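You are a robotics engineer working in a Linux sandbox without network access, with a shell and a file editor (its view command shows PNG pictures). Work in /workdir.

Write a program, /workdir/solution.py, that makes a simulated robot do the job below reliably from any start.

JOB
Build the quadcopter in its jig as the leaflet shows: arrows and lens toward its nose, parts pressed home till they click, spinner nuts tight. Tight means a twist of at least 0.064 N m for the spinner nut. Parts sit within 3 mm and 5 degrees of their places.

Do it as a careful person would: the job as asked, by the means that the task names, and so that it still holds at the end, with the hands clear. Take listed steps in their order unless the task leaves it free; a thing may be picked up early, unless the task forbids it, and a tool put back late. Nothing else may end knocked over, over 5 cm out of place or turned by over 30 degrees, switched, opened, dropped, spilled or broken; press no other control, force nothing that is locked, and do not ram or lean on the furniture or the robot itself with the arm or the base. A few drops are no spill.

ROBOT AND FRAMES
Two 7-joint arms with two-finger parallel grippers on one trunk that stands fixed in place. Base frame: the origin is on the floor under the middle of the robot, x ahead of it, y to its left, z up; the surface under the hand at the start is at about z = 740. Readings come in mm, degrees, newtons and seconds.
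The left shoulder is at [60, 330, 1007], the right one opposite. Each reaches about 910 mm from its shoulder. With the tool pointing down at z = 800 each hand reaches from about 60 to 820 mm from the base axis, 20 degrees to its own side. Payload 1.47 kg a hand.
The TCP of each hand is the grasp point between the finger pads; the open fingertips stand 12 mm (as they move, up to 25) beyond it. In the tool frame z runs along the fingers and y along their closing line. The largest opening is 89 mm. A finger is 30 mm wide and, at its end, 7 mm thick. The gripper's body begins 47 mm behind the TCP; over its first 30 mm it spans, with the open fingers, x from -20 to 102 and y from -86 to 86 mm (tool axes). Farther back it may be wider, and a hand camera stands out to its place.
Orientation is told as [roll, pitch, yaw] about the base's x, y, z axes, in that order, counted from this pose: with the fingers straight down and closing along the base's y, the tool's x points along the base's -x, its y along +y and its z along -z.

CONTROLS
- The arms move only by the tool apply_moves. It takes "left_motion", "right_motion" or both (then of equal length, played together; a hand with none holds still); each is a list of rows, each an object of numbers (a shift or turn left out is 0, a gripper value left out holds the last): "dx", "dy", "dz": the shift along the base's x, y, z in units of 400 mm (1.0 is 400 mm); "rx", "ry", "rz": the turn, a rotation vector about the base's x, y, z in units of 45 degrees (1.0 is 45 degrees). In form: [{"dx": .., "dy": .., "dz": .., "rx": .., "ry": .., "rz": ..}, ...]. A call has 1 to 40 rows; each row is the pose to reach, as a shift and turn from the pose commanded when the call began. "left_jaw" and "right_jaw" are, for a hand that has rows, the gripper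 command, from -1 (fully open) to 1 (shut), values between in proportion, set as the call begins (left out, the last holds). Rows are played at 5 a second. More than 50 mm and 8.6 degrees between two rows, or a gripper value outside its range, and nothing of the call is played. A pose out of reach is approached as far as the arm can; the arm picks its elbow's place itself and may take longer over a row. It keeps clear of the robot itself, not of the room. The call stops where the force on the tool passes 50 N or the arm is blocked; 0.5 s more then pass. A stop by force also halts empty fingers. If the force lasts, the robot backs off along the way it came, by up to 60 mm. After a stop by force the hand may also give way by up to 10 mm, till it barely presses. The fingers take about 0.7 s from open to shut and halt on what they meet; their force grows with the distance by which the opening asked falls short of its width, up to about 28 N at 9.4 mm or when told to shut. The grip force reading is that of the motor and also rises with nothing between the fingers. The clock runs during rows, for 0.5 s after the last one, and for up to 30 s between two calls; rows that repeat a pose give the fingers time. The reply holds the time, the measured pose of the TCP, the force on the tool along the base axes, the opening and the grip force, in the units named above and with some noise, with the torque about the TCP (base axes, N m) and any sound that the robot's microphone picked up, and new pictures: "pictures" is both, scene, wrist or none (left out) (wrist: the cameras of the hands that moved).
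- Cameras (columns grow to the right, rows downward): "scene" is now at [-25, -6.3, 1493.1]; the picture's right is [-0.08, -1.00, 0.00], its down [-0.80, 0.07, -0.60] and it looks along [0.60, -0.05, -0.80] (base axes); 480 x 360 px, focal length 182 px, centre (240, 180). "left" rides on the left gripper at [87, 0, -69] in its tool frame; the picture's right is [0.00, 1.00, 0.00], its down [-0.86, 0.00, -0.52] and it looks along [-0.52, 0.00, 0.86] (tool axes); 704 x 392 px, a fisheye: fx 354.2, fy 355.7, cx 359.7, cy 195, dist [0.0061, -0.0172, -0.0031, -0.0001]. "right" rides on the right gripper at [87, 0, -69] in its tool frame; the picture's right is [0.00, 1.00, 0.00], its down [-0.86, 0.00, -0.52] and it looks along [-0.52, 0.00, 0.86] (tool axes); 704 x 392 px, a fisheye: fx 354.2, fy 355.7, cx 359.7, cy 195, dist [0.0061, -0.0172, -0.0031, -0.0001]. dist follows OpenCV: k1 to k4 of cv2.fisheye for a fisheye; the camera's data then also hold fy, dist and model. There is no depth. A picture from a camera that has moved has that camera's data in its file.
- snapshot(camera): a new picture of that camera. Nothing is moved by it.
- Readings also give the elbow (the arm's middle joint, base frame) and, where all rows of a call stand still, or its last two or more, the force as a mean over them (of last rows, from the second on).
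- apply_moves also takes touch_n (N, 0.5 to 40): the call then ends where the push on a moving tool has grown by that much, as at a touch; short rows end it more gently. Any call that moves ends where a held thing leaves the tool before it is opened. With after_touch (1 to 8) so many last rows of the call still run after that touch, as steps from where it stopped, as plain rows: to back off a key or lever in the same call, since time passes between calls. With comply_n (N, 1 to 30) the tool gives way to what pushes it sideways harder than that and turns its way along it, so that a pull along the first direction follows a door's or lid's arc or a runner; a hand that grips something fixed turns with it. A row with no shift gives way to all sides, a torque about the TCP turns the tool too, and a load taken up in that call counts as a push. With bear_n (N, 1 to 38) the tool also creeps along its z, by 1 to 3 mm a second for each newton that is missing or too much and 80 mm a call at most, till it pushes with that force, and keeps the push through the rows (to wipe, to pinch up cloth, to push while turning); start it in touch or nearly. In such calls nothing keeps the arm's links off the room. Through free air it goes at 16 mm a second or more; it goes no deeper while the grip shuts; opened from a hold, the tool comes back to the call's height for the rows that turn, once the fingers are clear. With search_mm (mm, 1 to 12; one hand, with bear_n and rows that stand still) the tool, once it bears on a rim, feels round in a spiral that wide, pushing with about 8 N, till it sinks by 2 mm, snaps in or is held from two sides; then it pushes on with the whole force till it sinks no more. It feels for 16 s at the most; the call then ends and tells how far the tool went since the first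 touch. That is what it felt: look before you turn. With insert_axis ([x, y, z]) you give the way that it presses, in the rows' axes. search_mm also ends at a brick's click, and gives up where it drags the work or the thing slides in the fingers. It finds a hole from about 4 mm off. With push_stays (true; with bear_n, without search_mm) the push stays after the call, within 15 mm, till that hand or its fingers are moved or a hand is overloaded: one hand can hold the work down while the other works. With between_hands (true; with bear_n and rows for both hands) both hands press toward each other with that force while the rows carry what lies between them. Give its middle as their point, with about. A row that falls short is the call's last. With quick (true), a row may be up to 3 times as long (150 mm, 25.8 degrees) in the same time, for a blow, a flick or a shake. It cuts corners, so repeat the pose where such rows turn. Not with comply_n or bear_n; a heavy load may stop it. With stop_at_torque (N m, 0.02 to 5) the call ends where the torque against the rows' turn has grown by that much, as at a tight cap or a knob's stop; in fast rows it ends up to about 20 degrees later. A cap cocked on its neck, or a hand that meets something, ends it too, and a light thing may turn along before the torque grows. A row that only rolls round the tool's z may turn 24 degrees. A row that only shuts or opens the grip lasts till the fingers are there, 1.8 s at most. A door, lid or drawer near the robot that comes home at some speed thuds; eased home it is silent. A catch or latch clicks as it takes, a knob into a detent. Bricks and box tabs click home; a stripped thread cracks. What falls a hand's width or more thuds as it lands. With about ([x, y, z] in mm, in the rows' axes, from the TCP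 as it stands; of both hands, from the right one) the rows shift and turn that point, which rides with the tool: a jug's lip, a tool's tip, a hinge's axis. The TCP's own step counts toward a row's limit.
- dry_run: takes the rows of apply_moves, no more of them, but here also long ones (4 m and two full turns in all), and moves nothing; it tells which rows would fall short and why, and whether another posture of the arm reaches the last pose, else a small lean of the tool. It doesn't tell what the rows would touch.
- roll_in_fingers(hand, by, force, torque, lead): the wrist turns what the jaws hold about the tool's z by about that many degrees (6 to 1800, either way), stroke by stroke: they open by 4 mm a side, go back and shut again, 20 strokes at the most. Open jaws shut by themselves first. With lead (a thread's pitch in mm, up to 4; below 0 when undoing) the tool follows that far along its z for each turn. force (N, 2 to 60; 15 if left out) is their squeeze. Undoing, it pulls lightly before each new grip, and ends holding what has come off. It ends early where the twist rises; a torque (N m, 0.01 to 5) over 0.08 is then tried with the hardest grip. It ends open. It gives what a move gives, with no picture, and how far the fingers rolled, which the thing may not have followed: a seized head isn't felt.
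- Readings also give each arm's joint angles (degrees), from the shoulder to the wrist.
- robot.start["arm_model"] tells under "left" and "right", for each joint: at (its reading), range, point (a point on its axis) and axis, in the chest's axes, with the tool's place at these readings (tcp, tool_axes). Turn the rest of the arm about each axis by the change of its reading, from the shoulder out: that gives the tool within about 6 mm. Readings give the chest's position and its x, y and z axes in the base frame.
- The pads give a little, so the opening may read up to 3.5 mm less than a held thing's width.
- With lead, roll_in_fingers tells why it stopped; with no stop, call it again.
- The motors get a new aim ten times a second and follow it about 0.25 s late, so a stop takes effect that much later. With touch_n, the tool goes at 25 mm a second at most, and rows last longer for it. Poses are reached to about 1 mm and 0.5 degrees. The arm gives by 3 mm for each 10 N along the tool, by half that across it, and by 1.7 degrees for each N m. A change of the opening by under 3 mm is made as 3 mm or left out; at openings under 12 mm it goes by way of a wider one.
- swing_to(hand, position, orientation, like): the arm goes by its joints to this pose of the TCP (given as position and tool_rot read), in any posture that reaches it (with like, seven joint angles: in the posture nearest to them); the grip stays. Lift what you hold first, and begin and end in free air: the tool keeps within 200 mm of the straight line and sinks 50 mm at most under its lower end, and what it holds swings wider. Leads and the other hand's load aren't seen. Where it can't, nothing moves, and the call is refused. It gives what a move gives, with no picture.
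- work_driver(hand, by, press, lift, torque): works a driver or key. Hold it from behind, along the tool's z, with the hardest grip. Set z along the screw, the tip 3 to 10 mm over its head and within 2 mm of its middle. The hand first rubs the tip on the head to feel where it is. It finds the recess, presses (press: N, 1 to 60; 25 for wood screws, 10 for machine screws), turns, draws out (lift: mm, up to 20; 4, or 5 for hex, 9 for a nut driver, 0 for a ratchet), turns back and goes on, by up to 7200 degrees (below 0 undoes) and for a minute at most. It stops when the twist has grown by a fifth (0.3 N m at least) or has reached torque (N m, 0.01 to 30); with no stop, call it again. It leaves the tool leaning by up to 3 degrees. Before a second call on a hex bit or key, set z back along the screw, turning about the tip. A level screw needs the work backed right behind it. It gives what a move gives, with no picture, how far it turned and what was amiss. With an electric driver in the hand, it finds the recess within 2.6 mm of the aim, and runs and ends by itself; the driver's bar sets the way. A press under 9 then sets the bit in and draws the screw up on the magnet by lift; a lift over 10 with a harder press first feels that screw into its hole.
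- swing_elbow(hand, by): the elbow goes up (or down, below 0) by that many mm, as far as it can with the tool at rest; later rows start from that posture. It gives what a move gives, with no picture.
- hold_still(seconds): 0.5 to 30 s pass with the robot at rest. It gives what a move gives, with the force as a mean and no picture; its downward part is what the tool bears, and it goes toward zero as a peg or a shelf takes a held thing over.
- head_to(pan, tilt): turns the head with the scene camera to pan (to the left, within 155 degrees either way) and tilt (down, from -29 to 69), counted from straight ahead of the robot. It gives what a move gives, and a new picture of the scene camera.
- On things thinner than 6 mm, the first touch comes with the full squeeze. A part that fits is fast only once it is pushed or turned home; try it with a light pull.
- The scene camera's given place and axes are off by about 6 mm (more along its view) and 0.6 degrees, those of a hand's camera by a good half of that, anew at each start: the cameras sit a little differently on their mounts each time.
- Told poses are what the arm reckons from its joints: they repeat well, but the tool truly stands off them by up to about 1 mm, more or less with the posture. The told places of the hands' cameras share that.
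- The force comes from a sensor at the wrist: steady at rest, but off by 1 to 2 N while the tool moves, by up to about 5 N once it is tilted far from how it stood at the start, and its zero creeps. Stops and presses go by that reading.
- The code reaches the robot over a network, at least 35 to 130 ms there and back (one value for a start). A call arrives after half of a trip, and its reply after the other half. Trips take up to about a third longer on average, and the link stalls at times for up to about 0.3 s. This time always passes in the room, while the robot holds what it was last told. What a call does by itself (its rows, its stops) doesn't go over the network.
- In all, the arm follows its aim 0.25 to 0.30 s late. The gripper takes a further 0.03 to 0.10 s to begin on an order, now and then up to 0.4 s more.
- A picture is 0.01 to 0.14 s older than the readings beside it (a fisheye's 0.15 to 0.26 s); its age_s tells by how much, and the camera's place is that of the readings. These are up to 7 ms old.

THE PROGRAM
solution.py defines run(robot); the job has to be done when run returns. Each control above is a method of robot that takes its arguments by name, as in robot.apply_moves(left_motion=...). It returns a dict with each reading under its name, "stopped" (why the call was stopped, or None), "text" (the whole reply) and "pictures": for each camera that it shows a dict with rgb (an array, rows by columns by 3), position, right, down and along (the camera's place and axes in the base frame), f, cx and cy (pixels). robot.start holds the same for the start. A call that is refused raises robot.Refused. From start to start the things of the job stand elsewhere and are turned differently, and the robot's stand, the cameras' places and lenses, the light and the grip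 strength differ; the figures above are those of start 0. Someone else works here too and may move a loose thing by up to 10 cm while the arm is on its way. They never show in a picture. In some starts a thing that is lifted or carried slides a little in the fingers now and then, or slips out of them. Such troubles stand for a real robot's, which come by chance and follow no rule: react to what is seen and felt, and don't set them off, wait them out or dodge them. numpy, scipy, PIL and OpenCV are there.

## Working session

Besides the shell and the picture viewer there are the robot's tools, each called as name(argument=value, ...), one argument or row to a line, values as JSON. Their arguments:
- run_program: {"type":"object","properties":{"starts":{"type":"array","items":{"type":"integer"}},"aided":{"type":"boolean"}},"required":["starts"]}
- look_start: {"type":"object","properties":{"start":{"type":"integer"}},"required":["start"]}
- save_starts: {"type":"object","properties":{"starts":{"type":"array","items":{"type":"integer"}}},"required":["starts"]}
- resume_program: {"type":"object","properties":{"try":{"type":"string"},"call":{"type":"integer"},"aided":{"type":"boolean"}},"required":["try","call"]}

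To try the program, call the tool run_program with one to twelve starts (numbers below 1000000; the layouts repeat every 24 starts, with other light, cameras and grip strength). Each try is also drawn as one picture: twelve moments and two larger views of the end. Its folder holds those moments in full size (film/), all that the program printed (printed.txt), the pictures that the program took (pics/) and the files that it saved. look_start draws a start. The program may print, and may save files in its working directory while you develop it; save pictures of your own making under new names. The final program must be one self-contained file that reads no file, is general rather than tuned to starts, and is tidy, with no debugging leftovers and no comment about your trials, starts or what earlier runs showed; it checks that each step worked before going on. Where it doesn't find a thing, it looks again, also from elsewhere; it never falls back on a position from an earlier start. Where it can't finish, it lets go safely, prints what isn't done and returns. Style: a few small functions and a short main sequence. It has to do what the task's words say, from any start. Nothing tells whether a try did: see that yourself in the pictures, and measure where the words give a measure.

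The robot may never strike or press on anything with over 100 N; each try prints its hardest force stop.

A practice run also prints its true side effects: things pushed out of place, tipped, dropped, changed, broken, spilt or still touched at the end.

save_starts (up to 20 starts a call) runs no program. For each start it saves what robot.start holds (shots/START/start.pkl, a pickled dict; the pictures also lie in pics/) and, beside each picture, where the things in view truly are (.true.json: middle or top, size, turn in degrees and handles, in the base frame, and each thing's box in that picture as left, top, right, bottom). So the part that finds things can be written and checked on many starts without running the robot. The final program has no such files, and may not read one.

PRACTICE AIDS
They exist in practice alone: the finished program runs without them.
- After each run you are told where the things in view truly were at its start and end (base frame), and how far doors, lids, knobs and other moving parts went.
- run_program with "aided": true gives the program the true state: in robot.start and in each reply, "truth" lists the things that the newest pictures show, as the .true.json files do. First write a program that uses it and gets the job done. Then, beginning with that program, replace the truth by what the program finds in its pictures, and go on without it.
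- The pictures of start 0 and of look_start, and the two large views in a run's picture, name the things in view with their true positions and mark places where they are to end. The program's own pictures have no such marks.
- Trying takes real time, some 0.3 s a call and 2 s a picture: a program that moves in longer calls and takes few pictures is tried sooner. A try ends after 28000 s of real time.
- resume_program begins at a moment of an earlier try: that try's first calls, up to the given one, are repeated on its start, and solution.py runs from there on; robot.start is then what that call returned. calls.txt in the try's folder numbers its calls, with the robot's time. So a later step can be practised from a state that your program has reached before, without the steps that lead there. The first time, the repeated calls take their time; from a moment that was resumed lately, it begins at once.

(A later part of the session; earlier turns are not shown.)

```bash
cd /workdir; cat src/60_plan.py
```

```text
# ---------------------------------------------------------------- planning

CORNER = np.array([-100, -800])
LEAST_PLAY, USUAL_PLAY = 5, 10
SWING = np.array([50, 35, 35, 45, 60, 45, 150])
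# Ways to bend a route, as changes of the joint angles: inward, upward, and by folding the arm. The smallest come first.
ARCHES = sorted((np.array([inward, -rise - 0.6 * fold, 0, fold, 0, 0, 0]) for inward, rise, fold
                 in product((0, 12, 25, -12), (0, 2, 4, 7, 10, 14, 19, 25, 32), (0, 12, 25, 45))), key=np.linalg.norm)


def lattice(spans, pitch):
    """Points all over the surface of a box."""
    points = np.array(list(product(*[np.linspace(a, b, int((b - a) / pitch) + 2) for a, b in spans])))
    return points[(np.isclose(points, points.min(0)) | np.isclose(points, points.max(0))).any(1)]


@cache
def gripper_points(opening, shut):
    """Points on the fingers, and points on the rest of the gripper."""
    boxes = gripper_boxes(opening, shut)
    return np.vstack([lattice(spans, 6.5) for spans in boxes[:4]]), np.vstack([lattice(spans, 18) for spans in boxes[4:]])


class Terrain:
    """The room that one arm has: sideways, and over each spot of the table with a narrow and with a wide margin."""

    def __init__(self, side, elbow_room, bodies, tops, margin):
        self.side, self.elbow_room = side, elbow_room
        heights = np.full((1300, 1600), TABLE, np.float32)
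        heights[self.cells(tops)] = tops[:, 2]
        heights = cv2.dilate(heights, np.ones((7, 7), np.uint8))
        drawn = np.zeros_like(heights)
        for corners in sorted(bodies, key=lambda corners: corners[:, 2].max()):
            cv2.fillConvexPoly(drawn, cv2.convexHull(np.column_stack(self.cells(corners)[::-1])), corners[:, 2].max())
        heights = np.maximum(heights, drawn)
        self.narrow, self.wide = cv2.dilate(heights, disc(5)), cv2.dilate(heights, np.ones((2 * margin + 1,) * 2, np.uint8))

    @staticmethod
    def cells(points):
        return tuple(np.clip(points[..., k] - CORNER[k] + 0.5, 0, end).astype(np.int32) for k, end in enumerate((1299, 1599)))

    def headroom(self, heights, poses, points):
        """For each pose, how far the points that ride with it stay above everything."""
        placed = points @ poses[:, :3, :3].transpose(0, 2, 1) + poses[:, None, :3, 3]
        return (placed[..., 2] - heights[self.cells(placed)]).min(1, initial=np.inf)

    def strain(self, poses):
        """How near tool poses take the arm to its limits: 0 at ease, and infinite where they are out of reach."""
        angles, spare = joint_angles(self.side, poses)
        nearness = np.clip([(30 - spare) / 24, (spare - 340) / 60, (outreach(angles) - self.elbow_room + 20) / 20,
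                            (40 - angles[..., 5]) / 28, (abs(angles[..., 4::2]).max(-1) - 90) / 72], 0, None)
        return np.where(nearness.max(0) < 1, (nearness ** 2).sum(0), np.inf)

    def cost(self, poses, width):
        """How awkward it is to grip or let go something this wide at each tool pose; infinite where it can't be done."""
        costs = self.strain(poses) + 0.3 * self.strain(poses @ shift(z=-STANDOFF))
        (tight, body), (fingers, _) = (gripper_points(width + play, width + 3) for play in (LEAST_PLAY, USUAL_PLAY))
        for heights, points, least, price in ((self.wide, body, 6, np.inf), (self.narrow, tight, 0.45, np.inf),
                                              (self.narrow, fingers, 0.45, 0.5), (self.wide, fingers, 0.45, 0.4)):
            open_still = np.flatnonzero(np.isfinite(costs))
            costs[open_still[self.headroom(heights, poses[open_still], points) < least]] += price
        return costs

    def opening(self, pose, width):
        """How wide to open the fingers at this pose, round something this wide."""
        fingers = gripper_points(width + USUAL_PLAY, width + 3)[0]
        return width + (USUAL_PLAY if self.headroom(self.narrow, pose[None], fingers)[0] > 0 else LEAST_PLAY)


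Grips = namedtuple("Grips", "tools widths tips costs central")


@cache
def grips(name):
    """The ways to hold a kind of part: tool poses in its axes, the corners of the fingertips, and how poor each is."""
    kind, rows = KINDS[name], []
    tilts = sorted({*range(-180, 180, 10), *range(-25, 26, 10)})
    for rank, (axis, corners) in enumerate(kind.pinches):
        width, middle = np.ptp(corners[:, "xyz".index(axis)]), corners.mean(0)
        face = lattice(zip(corners.min(0), corners.max(0)), 4)
        closing = {"y": LEVEL, "x": turn(z=90), "z": turn(x=90)}[axis]
        for tilt, side in product(tilts, ONE_WAY if kind.twins is ROUND else TWO_WAYS):
            toward = shift(*middle) @ closing @ side @ turn(y=tilt) @ DOWN
            x, _, z = carry(inverse(toward), face).T
            for across, depth in product((0, -5, 5, -8, 8, -11, 11), (-3, -2, 0, 1, 2, 3, 4, 5, 7, 9)):
                within = np.clip(np.minimum(15 - abs(x - across), depth - z), 0, 4) / 4
                if within.max() > 0.7 and within.mean() > 0.05:
                    tips = toward @ shift(across, 0, depth)
                    rows.append((tips @ shift(z=-fingertips(width)), width, carry(tips, box(30.6, width + LEAST_PLAY + 14, 0)),
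                                 0.3 * rank + 2 * (1 - within.mean()) ** 2 + (0.12 / within.mean()) ** 2 + (across / 14) ** 2, abs(middle[0]) < 10))
    return Grips(*map(np.array, zip(*rows)))


def leaning_costs(pose, choice, most):
    """For each of the grips on a part at this pose, the cost of its lean; infinite if too steep or too low."""
    leans = lean(pose @ choice.tools)
    return np.where((carry(pose, choice.tips)[..., 2].min(1) > TABLE + 0.45) & (leans < most + 1), (leans / most) ** 2, np.inf)


Move = namedtuple("Move", "cost hand start grip width end")


def plan_move(hand, terrain, part, ends, most_leans, extra=0.0, central=False):
    """The best way for a hand to take a part to one of these poses, which all have the same tilt; or None."""
    tools, widths, _, costs, _ = choice = grips(part.kind.name)
    starts = np.array([part.pose @ twin for twin in part.kind.twins])
    costs = costs + np.where(choice.central >= central, leaning_costs(ends[0], choice, most_leans[1]), np.inf)
    costs = costs + [leaning_costs(start, choice, most_leans[0]) for start in starts]
    which, grip = np.nonzero(np.isfinite(costs))
    costs = costs[which, grip] + terrain.strain(starts[which] @ tools[grip])
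    failed = [move.start @ move.grip @ swap for move in part.attempts for swap in TWO_WAYS if move.hand is hand]
    costs += 0.3 * sum(alike(starts[which] @ tools[grip], tool) for tool in failed) ** 2
    order = np.argsort(costs)[:np.isfinite(costs).sum()]
    tried, moves = set(), []
    for batch in np.array_split(order, len(order) // 250 + 1):
        for width in set(widths[grip[batch]]):
            some = batch[widths[grip[batch]] == width]
            costs[some] += terrain.cost(starts[which[some]] @ tools[grip[some]], width)
        for k in batch[np.argsort(costs[batch])]:
            if np.isfinite(costs[k]) and grip[k] not in tried and len(moves) < 12:
                tried.add(grip[k])
                there = terrain.cost(ends @ tools[grip[k]], widths[grip[k]]) + extra
                if np.isfinite(there.min()):
                    moves.append(Move(costs[k] + there.min(), hand, starts[which[k]], tools[grip[k]], widths[grip[k]],
                                      ends[there.argmin()]))
        if moves or len(tried) > 400:
            break
    return cheapest(moves)


def cheapest(moves):
    return min(filter(None, moves), key=lambda move: move.cost, default=None)


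def plan_push(hand, before, after, part, way):
    """The best tool pose from which the shut fingers push a part this way, as (cost, hand, pose, way)."""
    turns = np.array([turn(z=aside) @ facing(hand.side, part.middle, tilt, roll) @ shift(z=-fingertips(0)) for aside, tilt, roll
                      in product(range(-60, 61, 20), (5, 20, 32, 45), range(-90, 91, 30))])[:, :3, :3]
    tips = box(30.6, 14 + LEAST_PLAY, 0) + fingertips(0) * UP
    corners = tips @ turns.transpose(0, 2, 1)
    behind = (part.points @ unit(way)).min() - part.middle @ unit(way) - (corners @ unit(way)).max(1) + corners.mean(1) @ unit(way)
    poses = np.tile(LEVEL, (3, len(turns), 1, 1))
    poses[..., :3, :3] = turns
    poses[..., :3, 3] = part.middle - corners.mean(1) + (behind - np.array([[3], [8], [13]]))[..., None] * unit(way)
    poses[..., 2, 3] = part.points[:, 2].min() + 2 - corners[..., 2].min(1)
    poses, askew = poses.reshape(-1, 4, 4), np.tile(np.ptp(corners[..., 2], axis=1), 3)
    costs = (askew / 10) ** 2 + before.cost(poses, 0) + np.max([after.cost(shift(*way * share) @ poses, 0) for share in (0.3, 0.65, 1)], 0)
    return costs.min(), hand, poses[costs.argmin()], way


def backed_off(terrain, pose, points):
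    """The nearest pose above or behind this one where the arm is at ease and well clear of everything."""
    poses = np.array([shift(*far * unit(UP - back * pose[:3, 2])) @ pose for far in range(0, 220, 12) for back in (0, 1, 9)])
    room = terrain.headroom(terrain.wide, poses, points)
    return poses[np.argmax(np.minimum(room, 24) - 100 * np.isinf(terrain.strain(poses)))]


def plan_route(hand, terrain, goal, load):
    """A way to the goal that is clear of everything: where to back off to, and the joint angles to pass from there."""
    side, points = hand.side, np.vstack([*gripper_points(10 * np.ceil(hand.opening / 10), 0), load])
    ends = np.array([backed_off(terrain, pose, points) for pose in (hand.aim, goal)])
    (a, b), enough = joint_angles(side, ends)[0], min(16, terrain.headroom(terrain.wide, ends, points).min() - 3)
    routes = []
    for arch in ARCHES:
        corners = [a, *[a + (b - a) * share + arch for share in (0.1, 0.9) if arch.any()], b]
        stops = np.vstack([a, *[np.linspace(p, q, int(abs((q - p) / SWING).max()) + 2)[1:] for p, q in pairwise(corners)]])
        passed = np.vstack([np.linspace(p, q, 12) for p, q in pairwise(stops)])
        room = terrain.headroom(terrain.wide, np.array([tool_pose(side, angles) for angles in passed]), points)
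        routes.append((min(room.min(), 17 + max(terrain.elbow_room, outreach(a)) - outreach(passed).max()), stops[1:]))
        if routes[-1][0] > enough:
            break
    room, stops = ranked(routes)[0]
    if room < min(5, enough) or np.isinf(terrain.strain(ends[1])):
        raise NoWay(f"no clear way was found for the {side} hand")
    return ends[0], stops


def follow(hand, goal, start, stops):
    """Takes a route. Its long run goes by the joints, which keeps the elbow up."""
    if distance(hand.aim, start) > 1:
        hand.move(start)
    for angles in stops:
        hand.swing(tool_pose(hand.side, angles), angles)
    if distance(hand.aim, goal) > 0.3 or twist(hand.aim, goal) > 0.2:
        hand.move(goal)


def viewpoints(hand, point, ranges=(215, 250), rolls=(0, 35, -35, 70, -70, 110, -110)):
    """Tool poses from which the hand's camera looks straight at a point, the better ones first."""
    poses = [(facing(hand.side, point, tilt, roll), span) for span, roll, tilt in product(ranges, rolls, (20, 31, 10, 42, 55, -5, 66))]
    return np.array([shift(*point - carry(pose @ hand.lens, span * UP)) @ pose for pose, span in poses])


def stances(hand, point, depth):
    """Nearly upright tool poses whose axis runs through a point this far beyond the TCP."""
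    return np.array([facing(hand.side, point, tilt, roll) @ shift(z=-depth)
                     for tilt, roll in product((0, 2, 4, 6, 9, 12), range(-150, 151, 15))])
```

```bash
cd /workdir; cat src/70_work.py
```

```text
# ---------------------------------------------------------------- the bench

SURE, CERTAIN, CLOSE, PUSH = 0.4, 0.55, 255, 55
# The hands keep to this area about the frame. A wall may stand just beyond it.
KIT_AREA = box(720, 1200, 0)
SURVEYS = [((480, 330), (770, 330), (770, 70), (550, 70)), ((560, 200), (620, 330), (780, 220), (620, 20))]


class Bench:
    """The two hands, and what is known of the table."""

    def __init__(self, robot):
        self.hands = [Hand(robot, side) for side in SHOULDERS]
        self.frame, self.fixtures = None, []
        self.parts, self.views, self.clutter = [], [], np.zeros((0, 3))
        self.bounds = box((0, 1000), 960, 0)

    def others(self, part):
        return [other for other in self.parts if other is not part and not other.lost]

    def terrain(self, hand, but=None, more=(), margin=9):
        """What is in a hand's way: the things on the table, the other hand at home, and all beyond the kit's area."""
        bodies = [carry(thing.pose, solid.corners) for thing in (*self.fixtures, *self.others(but), *more)
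                  for solid in thing.shape.solids]
        (_, right, _), (back, left, _) = self.bounds.min(0), self.bounds.max(0)
        idle = next(other.home for other in self.hands if other is not hand)
        bodies += [box((back, 2000), 2000, 4000), box(4000, (left, 1000), 4000), box(4000, (-1000, right), 4000),
                   box((-400, 110), 190, 2000) + idle[:3, 3]]
        elbow_room = (left if hand.side == "left" else -right) + 20 - abs(SHOULDERS[hand.side][1])
        return Terrain(hand.side, elbow_room, bodies, self.clutter, margin)

    def travel(self, hand, goal, part=None, hold=None):
        """Takes a hand to the goal, with the part that it holds, once the other hand is out of the way."""
        for other in self.hands:
            if other is not hand and distance(other.pose, other.home) > 30:
                follow(other, other.home, *plan_route(other, self.terrain(other), other.home, np.zeros((0, 3))))
        load = carry(hold, part.shape.surface[::4]) if part else np.zeros((0, 3))
        follow(hand, goal, *plan_route(hand, self.terrain(hand, part), goal, load))

    def nearest_first(self, point):
        return sorted(self.hands, key=lambda hand: np.linalg.norm(point - SHOULDERS[hand.side]))

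    def gaze(self, point, hands=None, besides=None, **choices):
        """A close view of a point, as a list that is empty if there is none. Besides other views, it is a slanting one."""
        avoided = [] if besides is None else [-UP, *[point - view.camera[:3, 3] for view in besides]]
        for hand in hands or self.nearest_first(point):
            poses, terrain = viewpoints(hand, point, **choices), self.terrain(hand)
            room = terrain.headroom(terrain.wide, poses, np.vstack(gripper_points(FULL_OPENING, 0)))
            poses = [pose for pose in poses[(terrain.strain(poses) < 0.7) & (room > 25)]
                     if all(angle((pose @ hand.lens)[:3, 2], sight) > 30 for sight in avoided)]
            for pose in poses[:3]:
                with suppress(NoWay):
                    self.travel(hand, pose)
                    if hand.opening < 60:
                        hand.grip(FULL_OPENING)
                    return [hand.look()]
        return []

    def survey(self, spots):
        """Views of the whole table from high above. Each hand starts and ends at home."""
        views = []
        for hand in self.hands:
            hand.grip(FULL_OPENING)
            pictures = []
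            for x, y in spots:
                hand.swing(viewpoints(hand, np.array([x, y * np.sign(hand.home[1, 3]), TABLE]), [380], [0])[1])
                pictures.append(hand.picture())
            hand.swing(hand.home)
            colours = np.vstack([picture["rgb"][20:240:4, 100:600:4] for picture in pictures]) + 1.0
            hand.cast = np.median(colours / colours.mean(2, keepdims=True), (0, 1)).astype(np.float32)
            views += [View(hand, picture, hand.opening) for picture in pictures]
        return views

    def far_corner(self, hand):
        """A view of the table beside and behind the leaflet, on this hand's side."""
        point = self.frame.middle + (170, 340 * np.sign(hand.home[1, 3]), -30)
        return self.gaze(point, [hand], ranges=(360, 300))

    def go_home(self):
        for hand in self.hands:
            if distance(hand.pose, hand.home) > 30:
                self.travel(hand, hand.home)

    def map_table(self, frames):
        """Sets the cameras right on the frame, and maps the rack and whatever else stands about."""
        self.frame = Thing(FRAME, calibrate(self.views, frames))
        self.fixtures, self.bounds = [self.frame, Thing(JIG, self.frame.pose)], self.frame.middle + KIT_AREA
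        self.views = [View(view.hand, view.picture, view.opening) for view in self.views]
        score, pose = find_rack([view.without(self.fixtures) for view in self.views], self.frame.pose)
        if score < SURE:
            raise Setback("the propellers' rack was not found")
        self.fixtures.append(Thing(RACK, pose))
        self.clutter = skyline(self.views)
        self.claim(*self.fixtures)

    def claim(self, *things):
        """Takes known things off the map of unknown ones."""
        self.clutter = self.clutter[gap(self.clutter, np.vstack([thing.points for thing in things])) > 22]

    def get_bearings(self):
        for hand in self.hands:
            hand.swing(shift(130, 0, 50) @ hand.home)
        for spots in SURVEYS:
            self.views += self.survey(spots)
            fits = {hand: find_frame([view for view in self.views if view.hand is hand]) for hand in self.hands}
            if all(score > 0.3 for score, _ in fits.values()):
                break
        else:
            raise Setback("the frame was not found")
        self.map_table({hand: pose for hand, (_, pose) in fits.items()})
        for hand in self.hands:
            for rolls in (-85, -60, -30), (85, 60, 30):
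                self.views += self.gaze(self.frame.middle, [hand], rolls=rolls)
            self.views += self.far_corner(hand)
        self.map_table(dict.fromkeys(self.hands, self.frame.pose))

    def seen_apart(self, views, part):
        """The views, blind to the things that might be taken for a part, but not to those that it may lie on."""
        if part.tumbled:
            apart = [other for other in self.others(part) if other.seat is None or other.kind is part.kind]
            return [view.without(apart) for view in views]
        return [view.without(self.fixtures[:2 if part.kind.supplied is ON_RACK else 3] + self.others(part)) for view in views]

    def ground(self, points):
        """How high the plate is that lies under each point: the jig's, the rack's, or none."""
        plates = [(thing.shape.solids[0], carry(inverse(thing.pose), points)) for thing in self.fixtures[1:]]
        return np.max([plate.corners[:, 2].max() * (plate.depth(at * (1, 1, 0) + UP) > 0) for plate, at in plates], 0)

    def examine(self, part, point):
        """How well a part fits about this point when seen from close by, as (likeness, pose, views)."""
        close = lambda: [view for view in nearest(self.views, point) if view.range_to(point) < CLOSE]
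        for count in range(3 if part.tumbled else 1):
            if len(close()) <= count:
                self.views += self.gaze(point, besides=close() if count else None)
        views, reach = nearest(self.views, point), max(6, part.shape.radius / 4)
        if part.tumbled:
            props = np.vstack([thing.points for thing in self.fixtures + self.others(part)])
            score, pose = loose_fit(self.seen_apart(views, part), part.kind, point, self.ground, props)
        else:
            score, pose = resting_fit(self.seen_apart(views, part), part.kind, point, part.rests, reach, self.ground(point))
        points = carry(pose, part.shape.corners)
        sunk = np.percentile(TABLE + self.ground(points) - points[:, 2], 98)
        return score - 0.1 * (not close()), raised(pose, np.clip(sunk, 0, 3)), views[:2]

    def search(self, part):
        """Looks for a part in the views at hand and checks the likeliest places; tells whether it is found."""
        fits = candidates(self.seen_apart(self.views, part), part, self.frame.middle + 0.95 * KIT_AREA)
        if part.tumbled:
            fits = ranked((score + 0.2 * ramp(np.linalg.norm(point - part.middle), 200, 60), point) for score, point in fits)
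        found = [(SURE, None, [])]
        for score, point in fits[:4]:
            if score > 0.6 * SURE and ranked(found)[0][0] < CERTAIN:
                found.append(self.examine(part, point))
        _, pose, views = ranked(found)[0]
        if views:
            part.pose, part.views, part.lost = pose, views, False
            self.claim(part)
        return bool(views)

    def find(self, part):
        """Finds a part, looking again and from elsewhere if need be."""
        for spots in (None, *SURVEYS):
            if spots:
                self.go_home()
                self.views = self.survey(spots) + [view for hand in self.hands for view in self.far_corner(hand)]
            if self.search(part):
                return
        raise Setback(f"the {part.kind.name} was not found")

    def take_stock(self):
        """Finds every part of the kit, those with a colour of their own first."""
        for name, _ in sorted(SEATS, key=lambda seat: KINDS[seat[0]].shape.solids[0].colour not in HUES):
            part = Thing(KINDS[name].shape, None, KINDS[name])
            self.find(part)
            self.parts.append(part)
        self.views = []

    def sight(self, part, view):
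        """Corrects the pose of a part by a new view of it."""
        views, expected = self.seen_apart([view, *part.views], part), part.pose
        turned = [nudge(expected, part.shape.solids[0].middle, (0, 0, 0, 0, 0, a)) for a in (90, 180, 270)]
        fits = [best_fit(views[:1], part.shape, poses, 6) for poses in ([expected], turned)]
        backing = [score + np.mean([scan([one], part.shape, [pose], 2.4)[0][0] for one in views]) for score, pose in fits]
        score, pose = fits[int(backing[1] > backing[0] + 0.08)]
        pose = min((pose @ twin for twin in part.kind.twins), key=lambda same: twist(same, expected))
        moved = distance(pose, expected) > 4 or twist(pose, expected) > 10
        part.lost = score < SURE or (moved and score < CERTAIN)
        if part.lost:
            raise Setback("it does not lie where it was expected")
        unmoved = distance(pose, expected) < 2 and twist(pose, expected) < 6
        part.pose, part.views = refine(views[:3], part.shape, pose) if unmoved else pose, [view, *part.views[:2]]

    def recover(self, part):
        """Finds a part that is not where it was."""
        self.views = self.gaze(part.middle * (1, 1, 0) + TABLE * UP, ranges=(300, 250))
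        self.find(part)

    def free_spots(self, part, hand, seat):
        """Bare spots of the table in front of the robot, handy for this hand and for the one nearest the seat."""
        spots = np.array(list(product(range(350, 560, 20), range(-340, 341, 20), [TABLE])))
        taken = np.vstack([self.clutter, *[thing.points for thing in self.fixtures + self.others(part)]])
        room = gap(spots, taken) - part.shape.radius
        reach = [np.linalg.norm(spots - SHOULDERS[one.side], axis=1) for one in (hand, self.nearest_first(seat[:3, 3])[0])]
        costs = sum(((span - 500) / 130) ** 2 for span in reach) + (np.clip(70 - room, 0, None) / 35) ** 2
        costs += np.linalg.norm(spots - part.middle, axis=1) / 500 + (np.clip(430 - spots[:, 0], 0, None) / 90) ** 2
        chosen = []
        for k in np.argsort(costs):
            if room[k] > 25 and len(chosen) < 5 and all(np.linalg.norm(spots[k] - spots[j]) > 70 for j in chosen):
                chosen.append(k)
        return spots[chosen], costs[chosen]

    def plan_fitting(self, part, seat):
        """The best move that takes a part straight to its seat, or None."""
        ends = np.array([self.frame.pose @ seat @ twin for twin in part.kind.twins])
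        leans = 50, 65 if part.shape is ANTENNA else 20
        return cheapest(plan_move(hand, self.terrain(hand, part), part, ends, leans, central=True) for hand in self.hands)

    def plan_pushing(self, part):
        """A push that slides a part over clear table to where it can be gripped, as (hand, tool pose, way); or None."""
        pushes = []
        for hand in self.hands:
            before, after = self.terrain(hand), self.terrain(hand, part)
            for way in rod(PUSH, 0, 0, sides=12)[:12]:
                passed = np.array([shift(*way * share) @ part.pose for share in (0.3, 0.6, 0.9)])
                if after.headroom(after.narrow, passed, part.shape.surface).min() > -2:
                    pushes.append(plan_push(hand, before, after, part, way))
        pushes = sorted((push for push in pushes if np.isfinite(push[0])), key=lambda push: push[0] + push[3][0] / PUSH)
        for _, hand, tool, way in pushes[:6]:
            start, part.pose = part.pose, shift(*0.85 * way) @ part.pose
            move, part.pose = self.plan_staging(part, LEVEL), start
            if move:
                return hand, tool, way
        return pushes[0][1:] if pushes else None

    def plan_staging(self, part, seat, **surroundings):
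        """The best move that sets a part down at a free spot, as nearly upright as it can be got; or None."""
        kind, seat = part.kind, self.frame.pose @ seat
        rests = list(product(kind.tilts, [0]))
        choices = [(hand, self.terrain(hand, part, **surroundings), *self.free_spots(part, hand, seat)) for hand in self.hands]
        for way in (rests[0], *kind.rocking, *rests[1:]):
            rest, moves = lying_about(kind.shape, np.zeros(3), [way])[0], []
            for hand, terrain, spots, costs in choices:
                ends = np.array([shift(x, y) @ turn(z=a) @ rest for x, y, _ in spots for a in range(0, 360, 20)])
                askew = [min(twist(end @ twin, seat) for twin in kind.twins[::len(kind.twins) // 4 or 1]) for end in ends]
                averted = 3 * ramp(dot(ends[:, :2, 2], unit(ends[:, :2, 3] - SHOULDERS[hand.side][:2]))[:, 0], -0.3, -1)
                moves.append(plan_move(hand, terrain, part, ends, (65, 70), 0.5 * costs.repeat(18) + np.array(askew) / 180 + averted))
            if any(moves):
                return cheapest(moves)
        return None
```

```bash
cd /workdir; cat src/80_build.py
```

```text
# ---------------------------------------------------------------- building

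PUSHES, FIRM_PUSHES = (16, 20, 24), (20, 26, 32)
TIGHT, NUT_LEAD, NUT_WIDTH = 0.064, 0.8, 15.6
ATTEMPTS, STROKES = 16, 36


class Builder(Bench):
    """The steps of the work. Each raises a Setback where it fails, with the hand empty and clear."""

    def pick(self, part, move):
        """Takes hold of a part, once a last look has shown it in its place; returns its pose in the tool's axes."""
        hand, grip, part.pose = move.hand, move.grip, move.start
        opening = self.terrain(hand, part).opening(part.pose @ grip, move.width)
        hand.grip(opening)
        self.travel(hand, part.pose @ grip @ shift(z=-STANDOFF))
        self.sight(part, hand.look())
        if distance(part.pose, move.start) > 4 or twist(part.pose, move.start) > 10:
            raise Setback("it has shifted")
        tool, part.lost = part.pose @ grip, True
        hand.settle(tool @ shift(z=-30))
        hand.feel(tool[:3, 3] - hand.pose[:3, 3], 5)
        least = move.width if abs(grip[0, 3]) < 12 or part.kind.supplied is not ON_RACK else 0
        if distance(hand.pose, tool) > 2.5 or not hand.close_on(least, move.width):
            hand.withdraw(opening)
            raise Setback("the fingers did not get hold of it")
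        across, _, deeper = (inverse(tool) @ hand.pose)[:3, 3]
        part.lost, part.views = False, []
        return shift(-across, 0, -deeper) @ inverse(grip)

    def handle(self, part, move, finish):
        """Picks a part up and finishes the move with it. If that fails, the part is put back where it was."""
        part.attempts.append(move)
        hand, hold = move.hand, self.pick(part, move)
        try:
            hand.move(raised(hand.aim, 25), pace=15)
            finish(part, move, hold)
            part.attempts.pop()
        except Setback:
            if hand.holding:
                self.put_back(part, move, hold)
            elif hand.dropped:
                part.pose, part.lost, part.tumbled = hand.pose @ hold, True, True
                hand.grip(move.width)
            hand.load = None
            raise

    def put_back(self, part, move, hold):
        hand, part.lost, part.tumbled = move.hand, True, True
        try:
            hand.move(raised(hand.aim, 25), pace=15)
            self.set_down(part, move._replace(end=move.start), hold)
        except Setback:
            if hand.holding:
                hand.feel(-hand.pose[2, 3] * UP + TABLE * UP)
                hand.withdraw(move.width + USUAL_PLAY)
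            part.pose = hand.pose @ hold

    def set_down(self, part, move, hold):
        """Sets a held part down, and looks how it has come to rest."""
        hand, tool = move.hand, move.end @ inverse(hold)
        self.travel(hand, raised(tool, 20), part, hold)
        hand.feel(tool[:3, 3] - hand.pose[:3, 3] - 1.5 * UP, 3)
        # A propeller that is pinched by the edges of a blade rolls on to its side.
        rolled = part.kind.supplied is ON_RACK and hand.opening < move.width - 7
        part.pose = raised(move.end @ part.kind.tilts[1], 6.3) if rolled else righted(move.end)
        part.tumbled = part.lost = True
        hand.grip(self.terrain(hand, part).opening(tool, move.width))
        hand.withdraw()
        self.views = [hand.look()]
        views = self.seen_apart(self.views, part)
        score, pose = best_fit(views, part.shape, [part.pose], 4)
        if score > max(SURE, resting_fit(views, part.kind, part.core, part.rests, 12)[0] - 0.1):
            part.pose, part.views, part.lost = pose, self.views, False

    def frame_seen(self, views, *hiding):
        """The pose of the frame as these views have it, which takes in the small errors of the arm and the camera."""
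        fitted = [part for part in self.parts if part.seat is not None]
        return refine([view.without([*fitted, *hiding]) for view in views], FRAME, self.frame.pose, (1, 1, 0.2, 0.05, 0.05, 0.3))

    def in_hand(self, part, hand, view, hold):
        """Just how a held part sits in the fingers by this view. If it has slid, it is to be gripped anew."""
        shape, pose, axes = part.shape, hand.pose @ hold, hand.pose
        spin = 4 if part.kind.supplied is ON_RACK else 0.5
        if spin > 1:
            pose = scan([view], shape, [pose @ turn(z=a) for a in range(-24, 25, 4)], 0)[0][1]
        firm = refine([view], shape, pose, (1.2, 0.7, 0.2, 0.3, 1, spin), axes)
        slides = [nudge(pose, shape.solids[0].middle, (0, 0, z, 0, a, 0), axes)
                  for z in (3.5, 5, 7, 10) for a in (-10, -5, 0, 5, 10)]
        score, rival = likeness([view], shape, firm)[0], scan([view], shape, slides, 1.2, axes[:3, :2].T)[0][0]
        if max(rival, 0.5 * SURE) > score + 0.04 * len(part.attempts):
            raise Setback("it has slid in the fingers")
        return inverse(hand.pose) @ firm

    def fit(self, part, move, hold):
        """Brings a held part over its seat, lines it up by a picture, and presses it home."""
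        hand, kind, seat = move.hand, part.kind, inverse(self.frame.pose) @ move.end
        self.travel(hand, raised(move.end, kind.entry + 12) @ inverse(hold), part, hold)
        view = hand.look()
        hold = hold if part.shape is NUT else self.in_hand(part, hand, view, hold)
        tool = self.frame_seen([view], Thing(part.shape, hand.pose @ hold)) @ seat @ inverse(hold)
        short = lambda: not hand.clicked and hand.pose[2, 3] - tool[2, 3] > max(2.8, kind.entry / 2)
        hand.settle(raised(tool, kind.entry + 3))
        zero, hand.clicked = hand.force[2], False
        hand.feel(-(kind.entry + 4) * UP)
        for _ in range(2):
            if short():
                hand.press([12], zero, search_mm=4)
        if not (short() or hand.clicked or part.shape is NUT):
            hand.press(PUSHES if kind.clicks else PUSHES[1:2], zero)
        if short() or (hand.dropped and not hand.clicked):
            raise Setback("it did not go into its seat")
        if not hand.clicked and hand.pose[2, 3] < tool[2, 3] - 6:
            self.offset_seen(part, seat, [hand.look()])
        hand.withdraw(self.terrain(hand, part).opening(tool, move.width))
        part.pose, part.seat = move.end, seat
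        self.secure(part, hand)

    def secure(self, part, hand):
        """Sees to it that a part which is in its seat is fast there."""
        try:
            if part.shape is NUT:
                part.loose = not self.tighten(part)
            elif not hand.clicked and (not self.sits_home(part, hand) or part.kind.clicks):
                if not self.push_home(part) and not self.sits_home(part, hand):
                    raise Setback("it does not sit home")
        except Setback:
            part.seat, part.lost, part.tumbled = None, True, True
            raise

    def sits_home(self, part, hand):
        """Whether a part is seen all the way down in its seat. In doubt, a second view decides."""
        views = [hand.look()]
        return self.offset_seen(part, part.seat, views) < 1.5 or \
            self.offset_seen(part, part.seat, views + self.gaze(part.middle, besides=views)) < 2

    def offset_seen(self, part, seat, views):
        """How far above its seat the views show a part."""
        seat = self.frame_seen(views) @ seat
        score, pose = best_fit(views, part.shape, [raised(seat, z) for z in (0, 2, 4, 7)], 1.2, (0.4, 0.4, 3, 1, 1, 2))
        if score < 0.7 * SURE:
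            raise Setback("it is not to be seen in its seat")
        return pose[2, 3] - seat[2, 3]

    def take_stance(self, part, point, depth, width, rolls=(0,)):
        """Brings a hand over a fitted part, along a line through this point; returns the hand and its pose at work."""
        choices = []
        for hand in self.hands:
            poses, terrain = stances(hand, point, fingertips(width) - depth), self.terrain(hand, part)
            costs = np.mean([terrain.cost(poses @ turn(z=roll), width) for roll in rolls], 0) + (lean(poses) / 4) ** 2
            choices.append((costs.min() + distance(hand.pose, part.pose) / 500, hand, poses[costs.argmin()]))
        cost, hand, tool = min(choices, key=lambda choice: choice[0])
        if not np.isfinite(cost):
            raise Setback("no hand can get at it")
        hand.grip(width and width + 8)
        self.travel(hand, tool @ shift(z=-STANDOFF))
        tool = self.frame_seen([hand.look()]) @ inverse(self.frame.pose) @ tool
        hand.settle(tool @ shift(z=-18))
        return hand, tool

    def push_home(self, part):
        """Presses on a fitted part with the shut fingers; tells whether it clicked."""
        hand, _ = self.take_stance(part, carry(part.pose, part.shape.corners[:, 2].max() * UP), -3, 0)
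        zero, hand.clicked = hand.force[2], False
        hand.feel(-35 * UP)
        hand.press(FIRM_PUSHES, zero)
        hand.withdraw()
        return hand.clicked

    def tighten(self, nut):
        """Screws a nut down its shaft until the fingers slip on it. Once it bears, its twist is read all along the stroke."""
        hand, tool = self.take_stance(nut, carry(nut.pose, 6.5 * UP), 4, NUT_WIDTH, range(-90, 1, 18))
        hand.settle(tool)
        felt = 0
        for stroke in range(STROKES):
            bearing = felt > 0.5 * TIGHT
            felt = hand.wring(raised(tool, -min(2.5, stroke * NUT_LEAD / 4)), NUT_WIDTH + 8, 11 if bearing else 1)
            if hand.opening < NUT_WIDTH - 3 or (bearing and felt > 1.05 * TIGHT):
                break
        gone = hand.opening < NUT_WIDTH - 3
        hand.withdraw(NUT_WIDTH + 8)
        if gone:
            raise Setback("it is not on its shaft")
        return felt > TIGHT

    def push_clear(self, part, hand, tool, way):
        """Slides a part over the table with the shut fingers."""
        hand.grip(0)
        self.travel(hand, tool @ shift(z=-STANDOFF))
        hand.feel(tool[:3, 3] - hand.pose[:3, 3])
        part.pose, part.lost, part.tumbled = shift(*0.85 * way) @ part.pose, True, True
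        hand.feel(way, 8)
        hand.withdraw()

    def make_room(self, part):
        """Frees a part that can't be gripped: moves a neighbour away, grips with less room to spare, or pushes it clear."""
        for other in sorted(self.others(part), key=lambda other: gap(other.points, part.points).min()):
            move = other.seat is None and gap(other.points, part.points).min() < 45 and self.plan_staging(other, LEVEL)
            if move:
                return self.handle(other, move, self.set_down)
        if move := self.plan_staging(part, LEVEL, margin=3):
            return self.handle(part, move, self.set_down)
        if push := self.plan_pushing(part):
            return self.push_clear(part, *push)
        part.lost = True
        raise Setback("no way to grip it was found")

    def stage(self, part, seat):
        """One move toward having the part upright at a handy spot."""
        if move := self.plan_staging(part, seat):
            self.handle(part, move, self.set_down)
        else:
            self.make_room(part)

    def persist(self, part, step):
        """Repeats a step with a part until the step tells that it is done."""
        for _ in range(ATTEMPTS):
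            try:
                for lost in [other for other in self.parts if other.lost]:
                    self.recover(lost)
                if step():
                    return
            except Setback as setback:
                print(f"Trying the {part.kind.name} again: {setback}.")
        raise Setback(f"the {part.kind.name} could not be fitted")

    def install(self, part, seat):
        """One move toward having the part in its seat; tells whether it is there."""
        if move := self.plan_fitting(part, seat):
            self.handle(part, move, self.fit)
        else:
            self.stage(part, seat)
        return part.seat is not None

    def fetch_early(self, part):
        """Moves a part if the parts that are fitted before it would keep the hands from it; tells whether it may stay."""
        last = max(k for k, (name, _) in enumerate(SEATS) if name == part.kind.name)
        earlier = [Thing(KINDS[name].shape, self.frame.pose @ seat) for name, seat in SEATS[:last]]
        if gap(part.middle, self.frame.points) > 90 or self.plan_staging(part, LEVEL, more=earlier):
            return True
        self.stage(part, LEVEL)
        return False

    def build(self, step):
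        """Does one step of the leaflet. Parts that lie on top of others go first, each to the nearest free seat."""
        free = list(step)
        while free:
            pairs = [(part, k) for part in self.parts for k, (name, _) in enumerate(free)
                     if part.seat is None and part.kind.name == name]
            part, k = min(pairs, key=lambda pair: distance(pair[0].pose, self.frame.pose @ free[pair[1]][1]) - 100 * pair[0].middle[2])
            seat = free.pop(k)[1]
            self.persist(part, lambda: self.install(part, seat))

    def stand_down(self):
        """Takes the hands clear, and tells what is left to do."""
        for hand in self.hands:
            with suppress(Setback):
                hand.move(raised(hand.aim, 40))
        with suppress(Setback):
            self.go_home()
        left = Counter(name for name, _ in SEATS) - Counter(part.kind.name for part in self.parts if part.seat is not None and not part.loose)
        print(f"Not fitted: {', '.join(f'{n} x {name}' for name, n in left.items())}." if left else "The quadcopter is built.")


def run(robot):
    builder = Builder(robot)
    try:
        builder.get_bearings()
        builder.take_stock()
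        for part in builder.parts:
            with suppress(Setback):
                builder.persist(part, lambda: builder.fetch_early(part))
        for step in LEAFLET:
            builder.build(step)
    except Setback as setback:
        print(f"Stopped: {setback}.")
    builder.stand_down()
```

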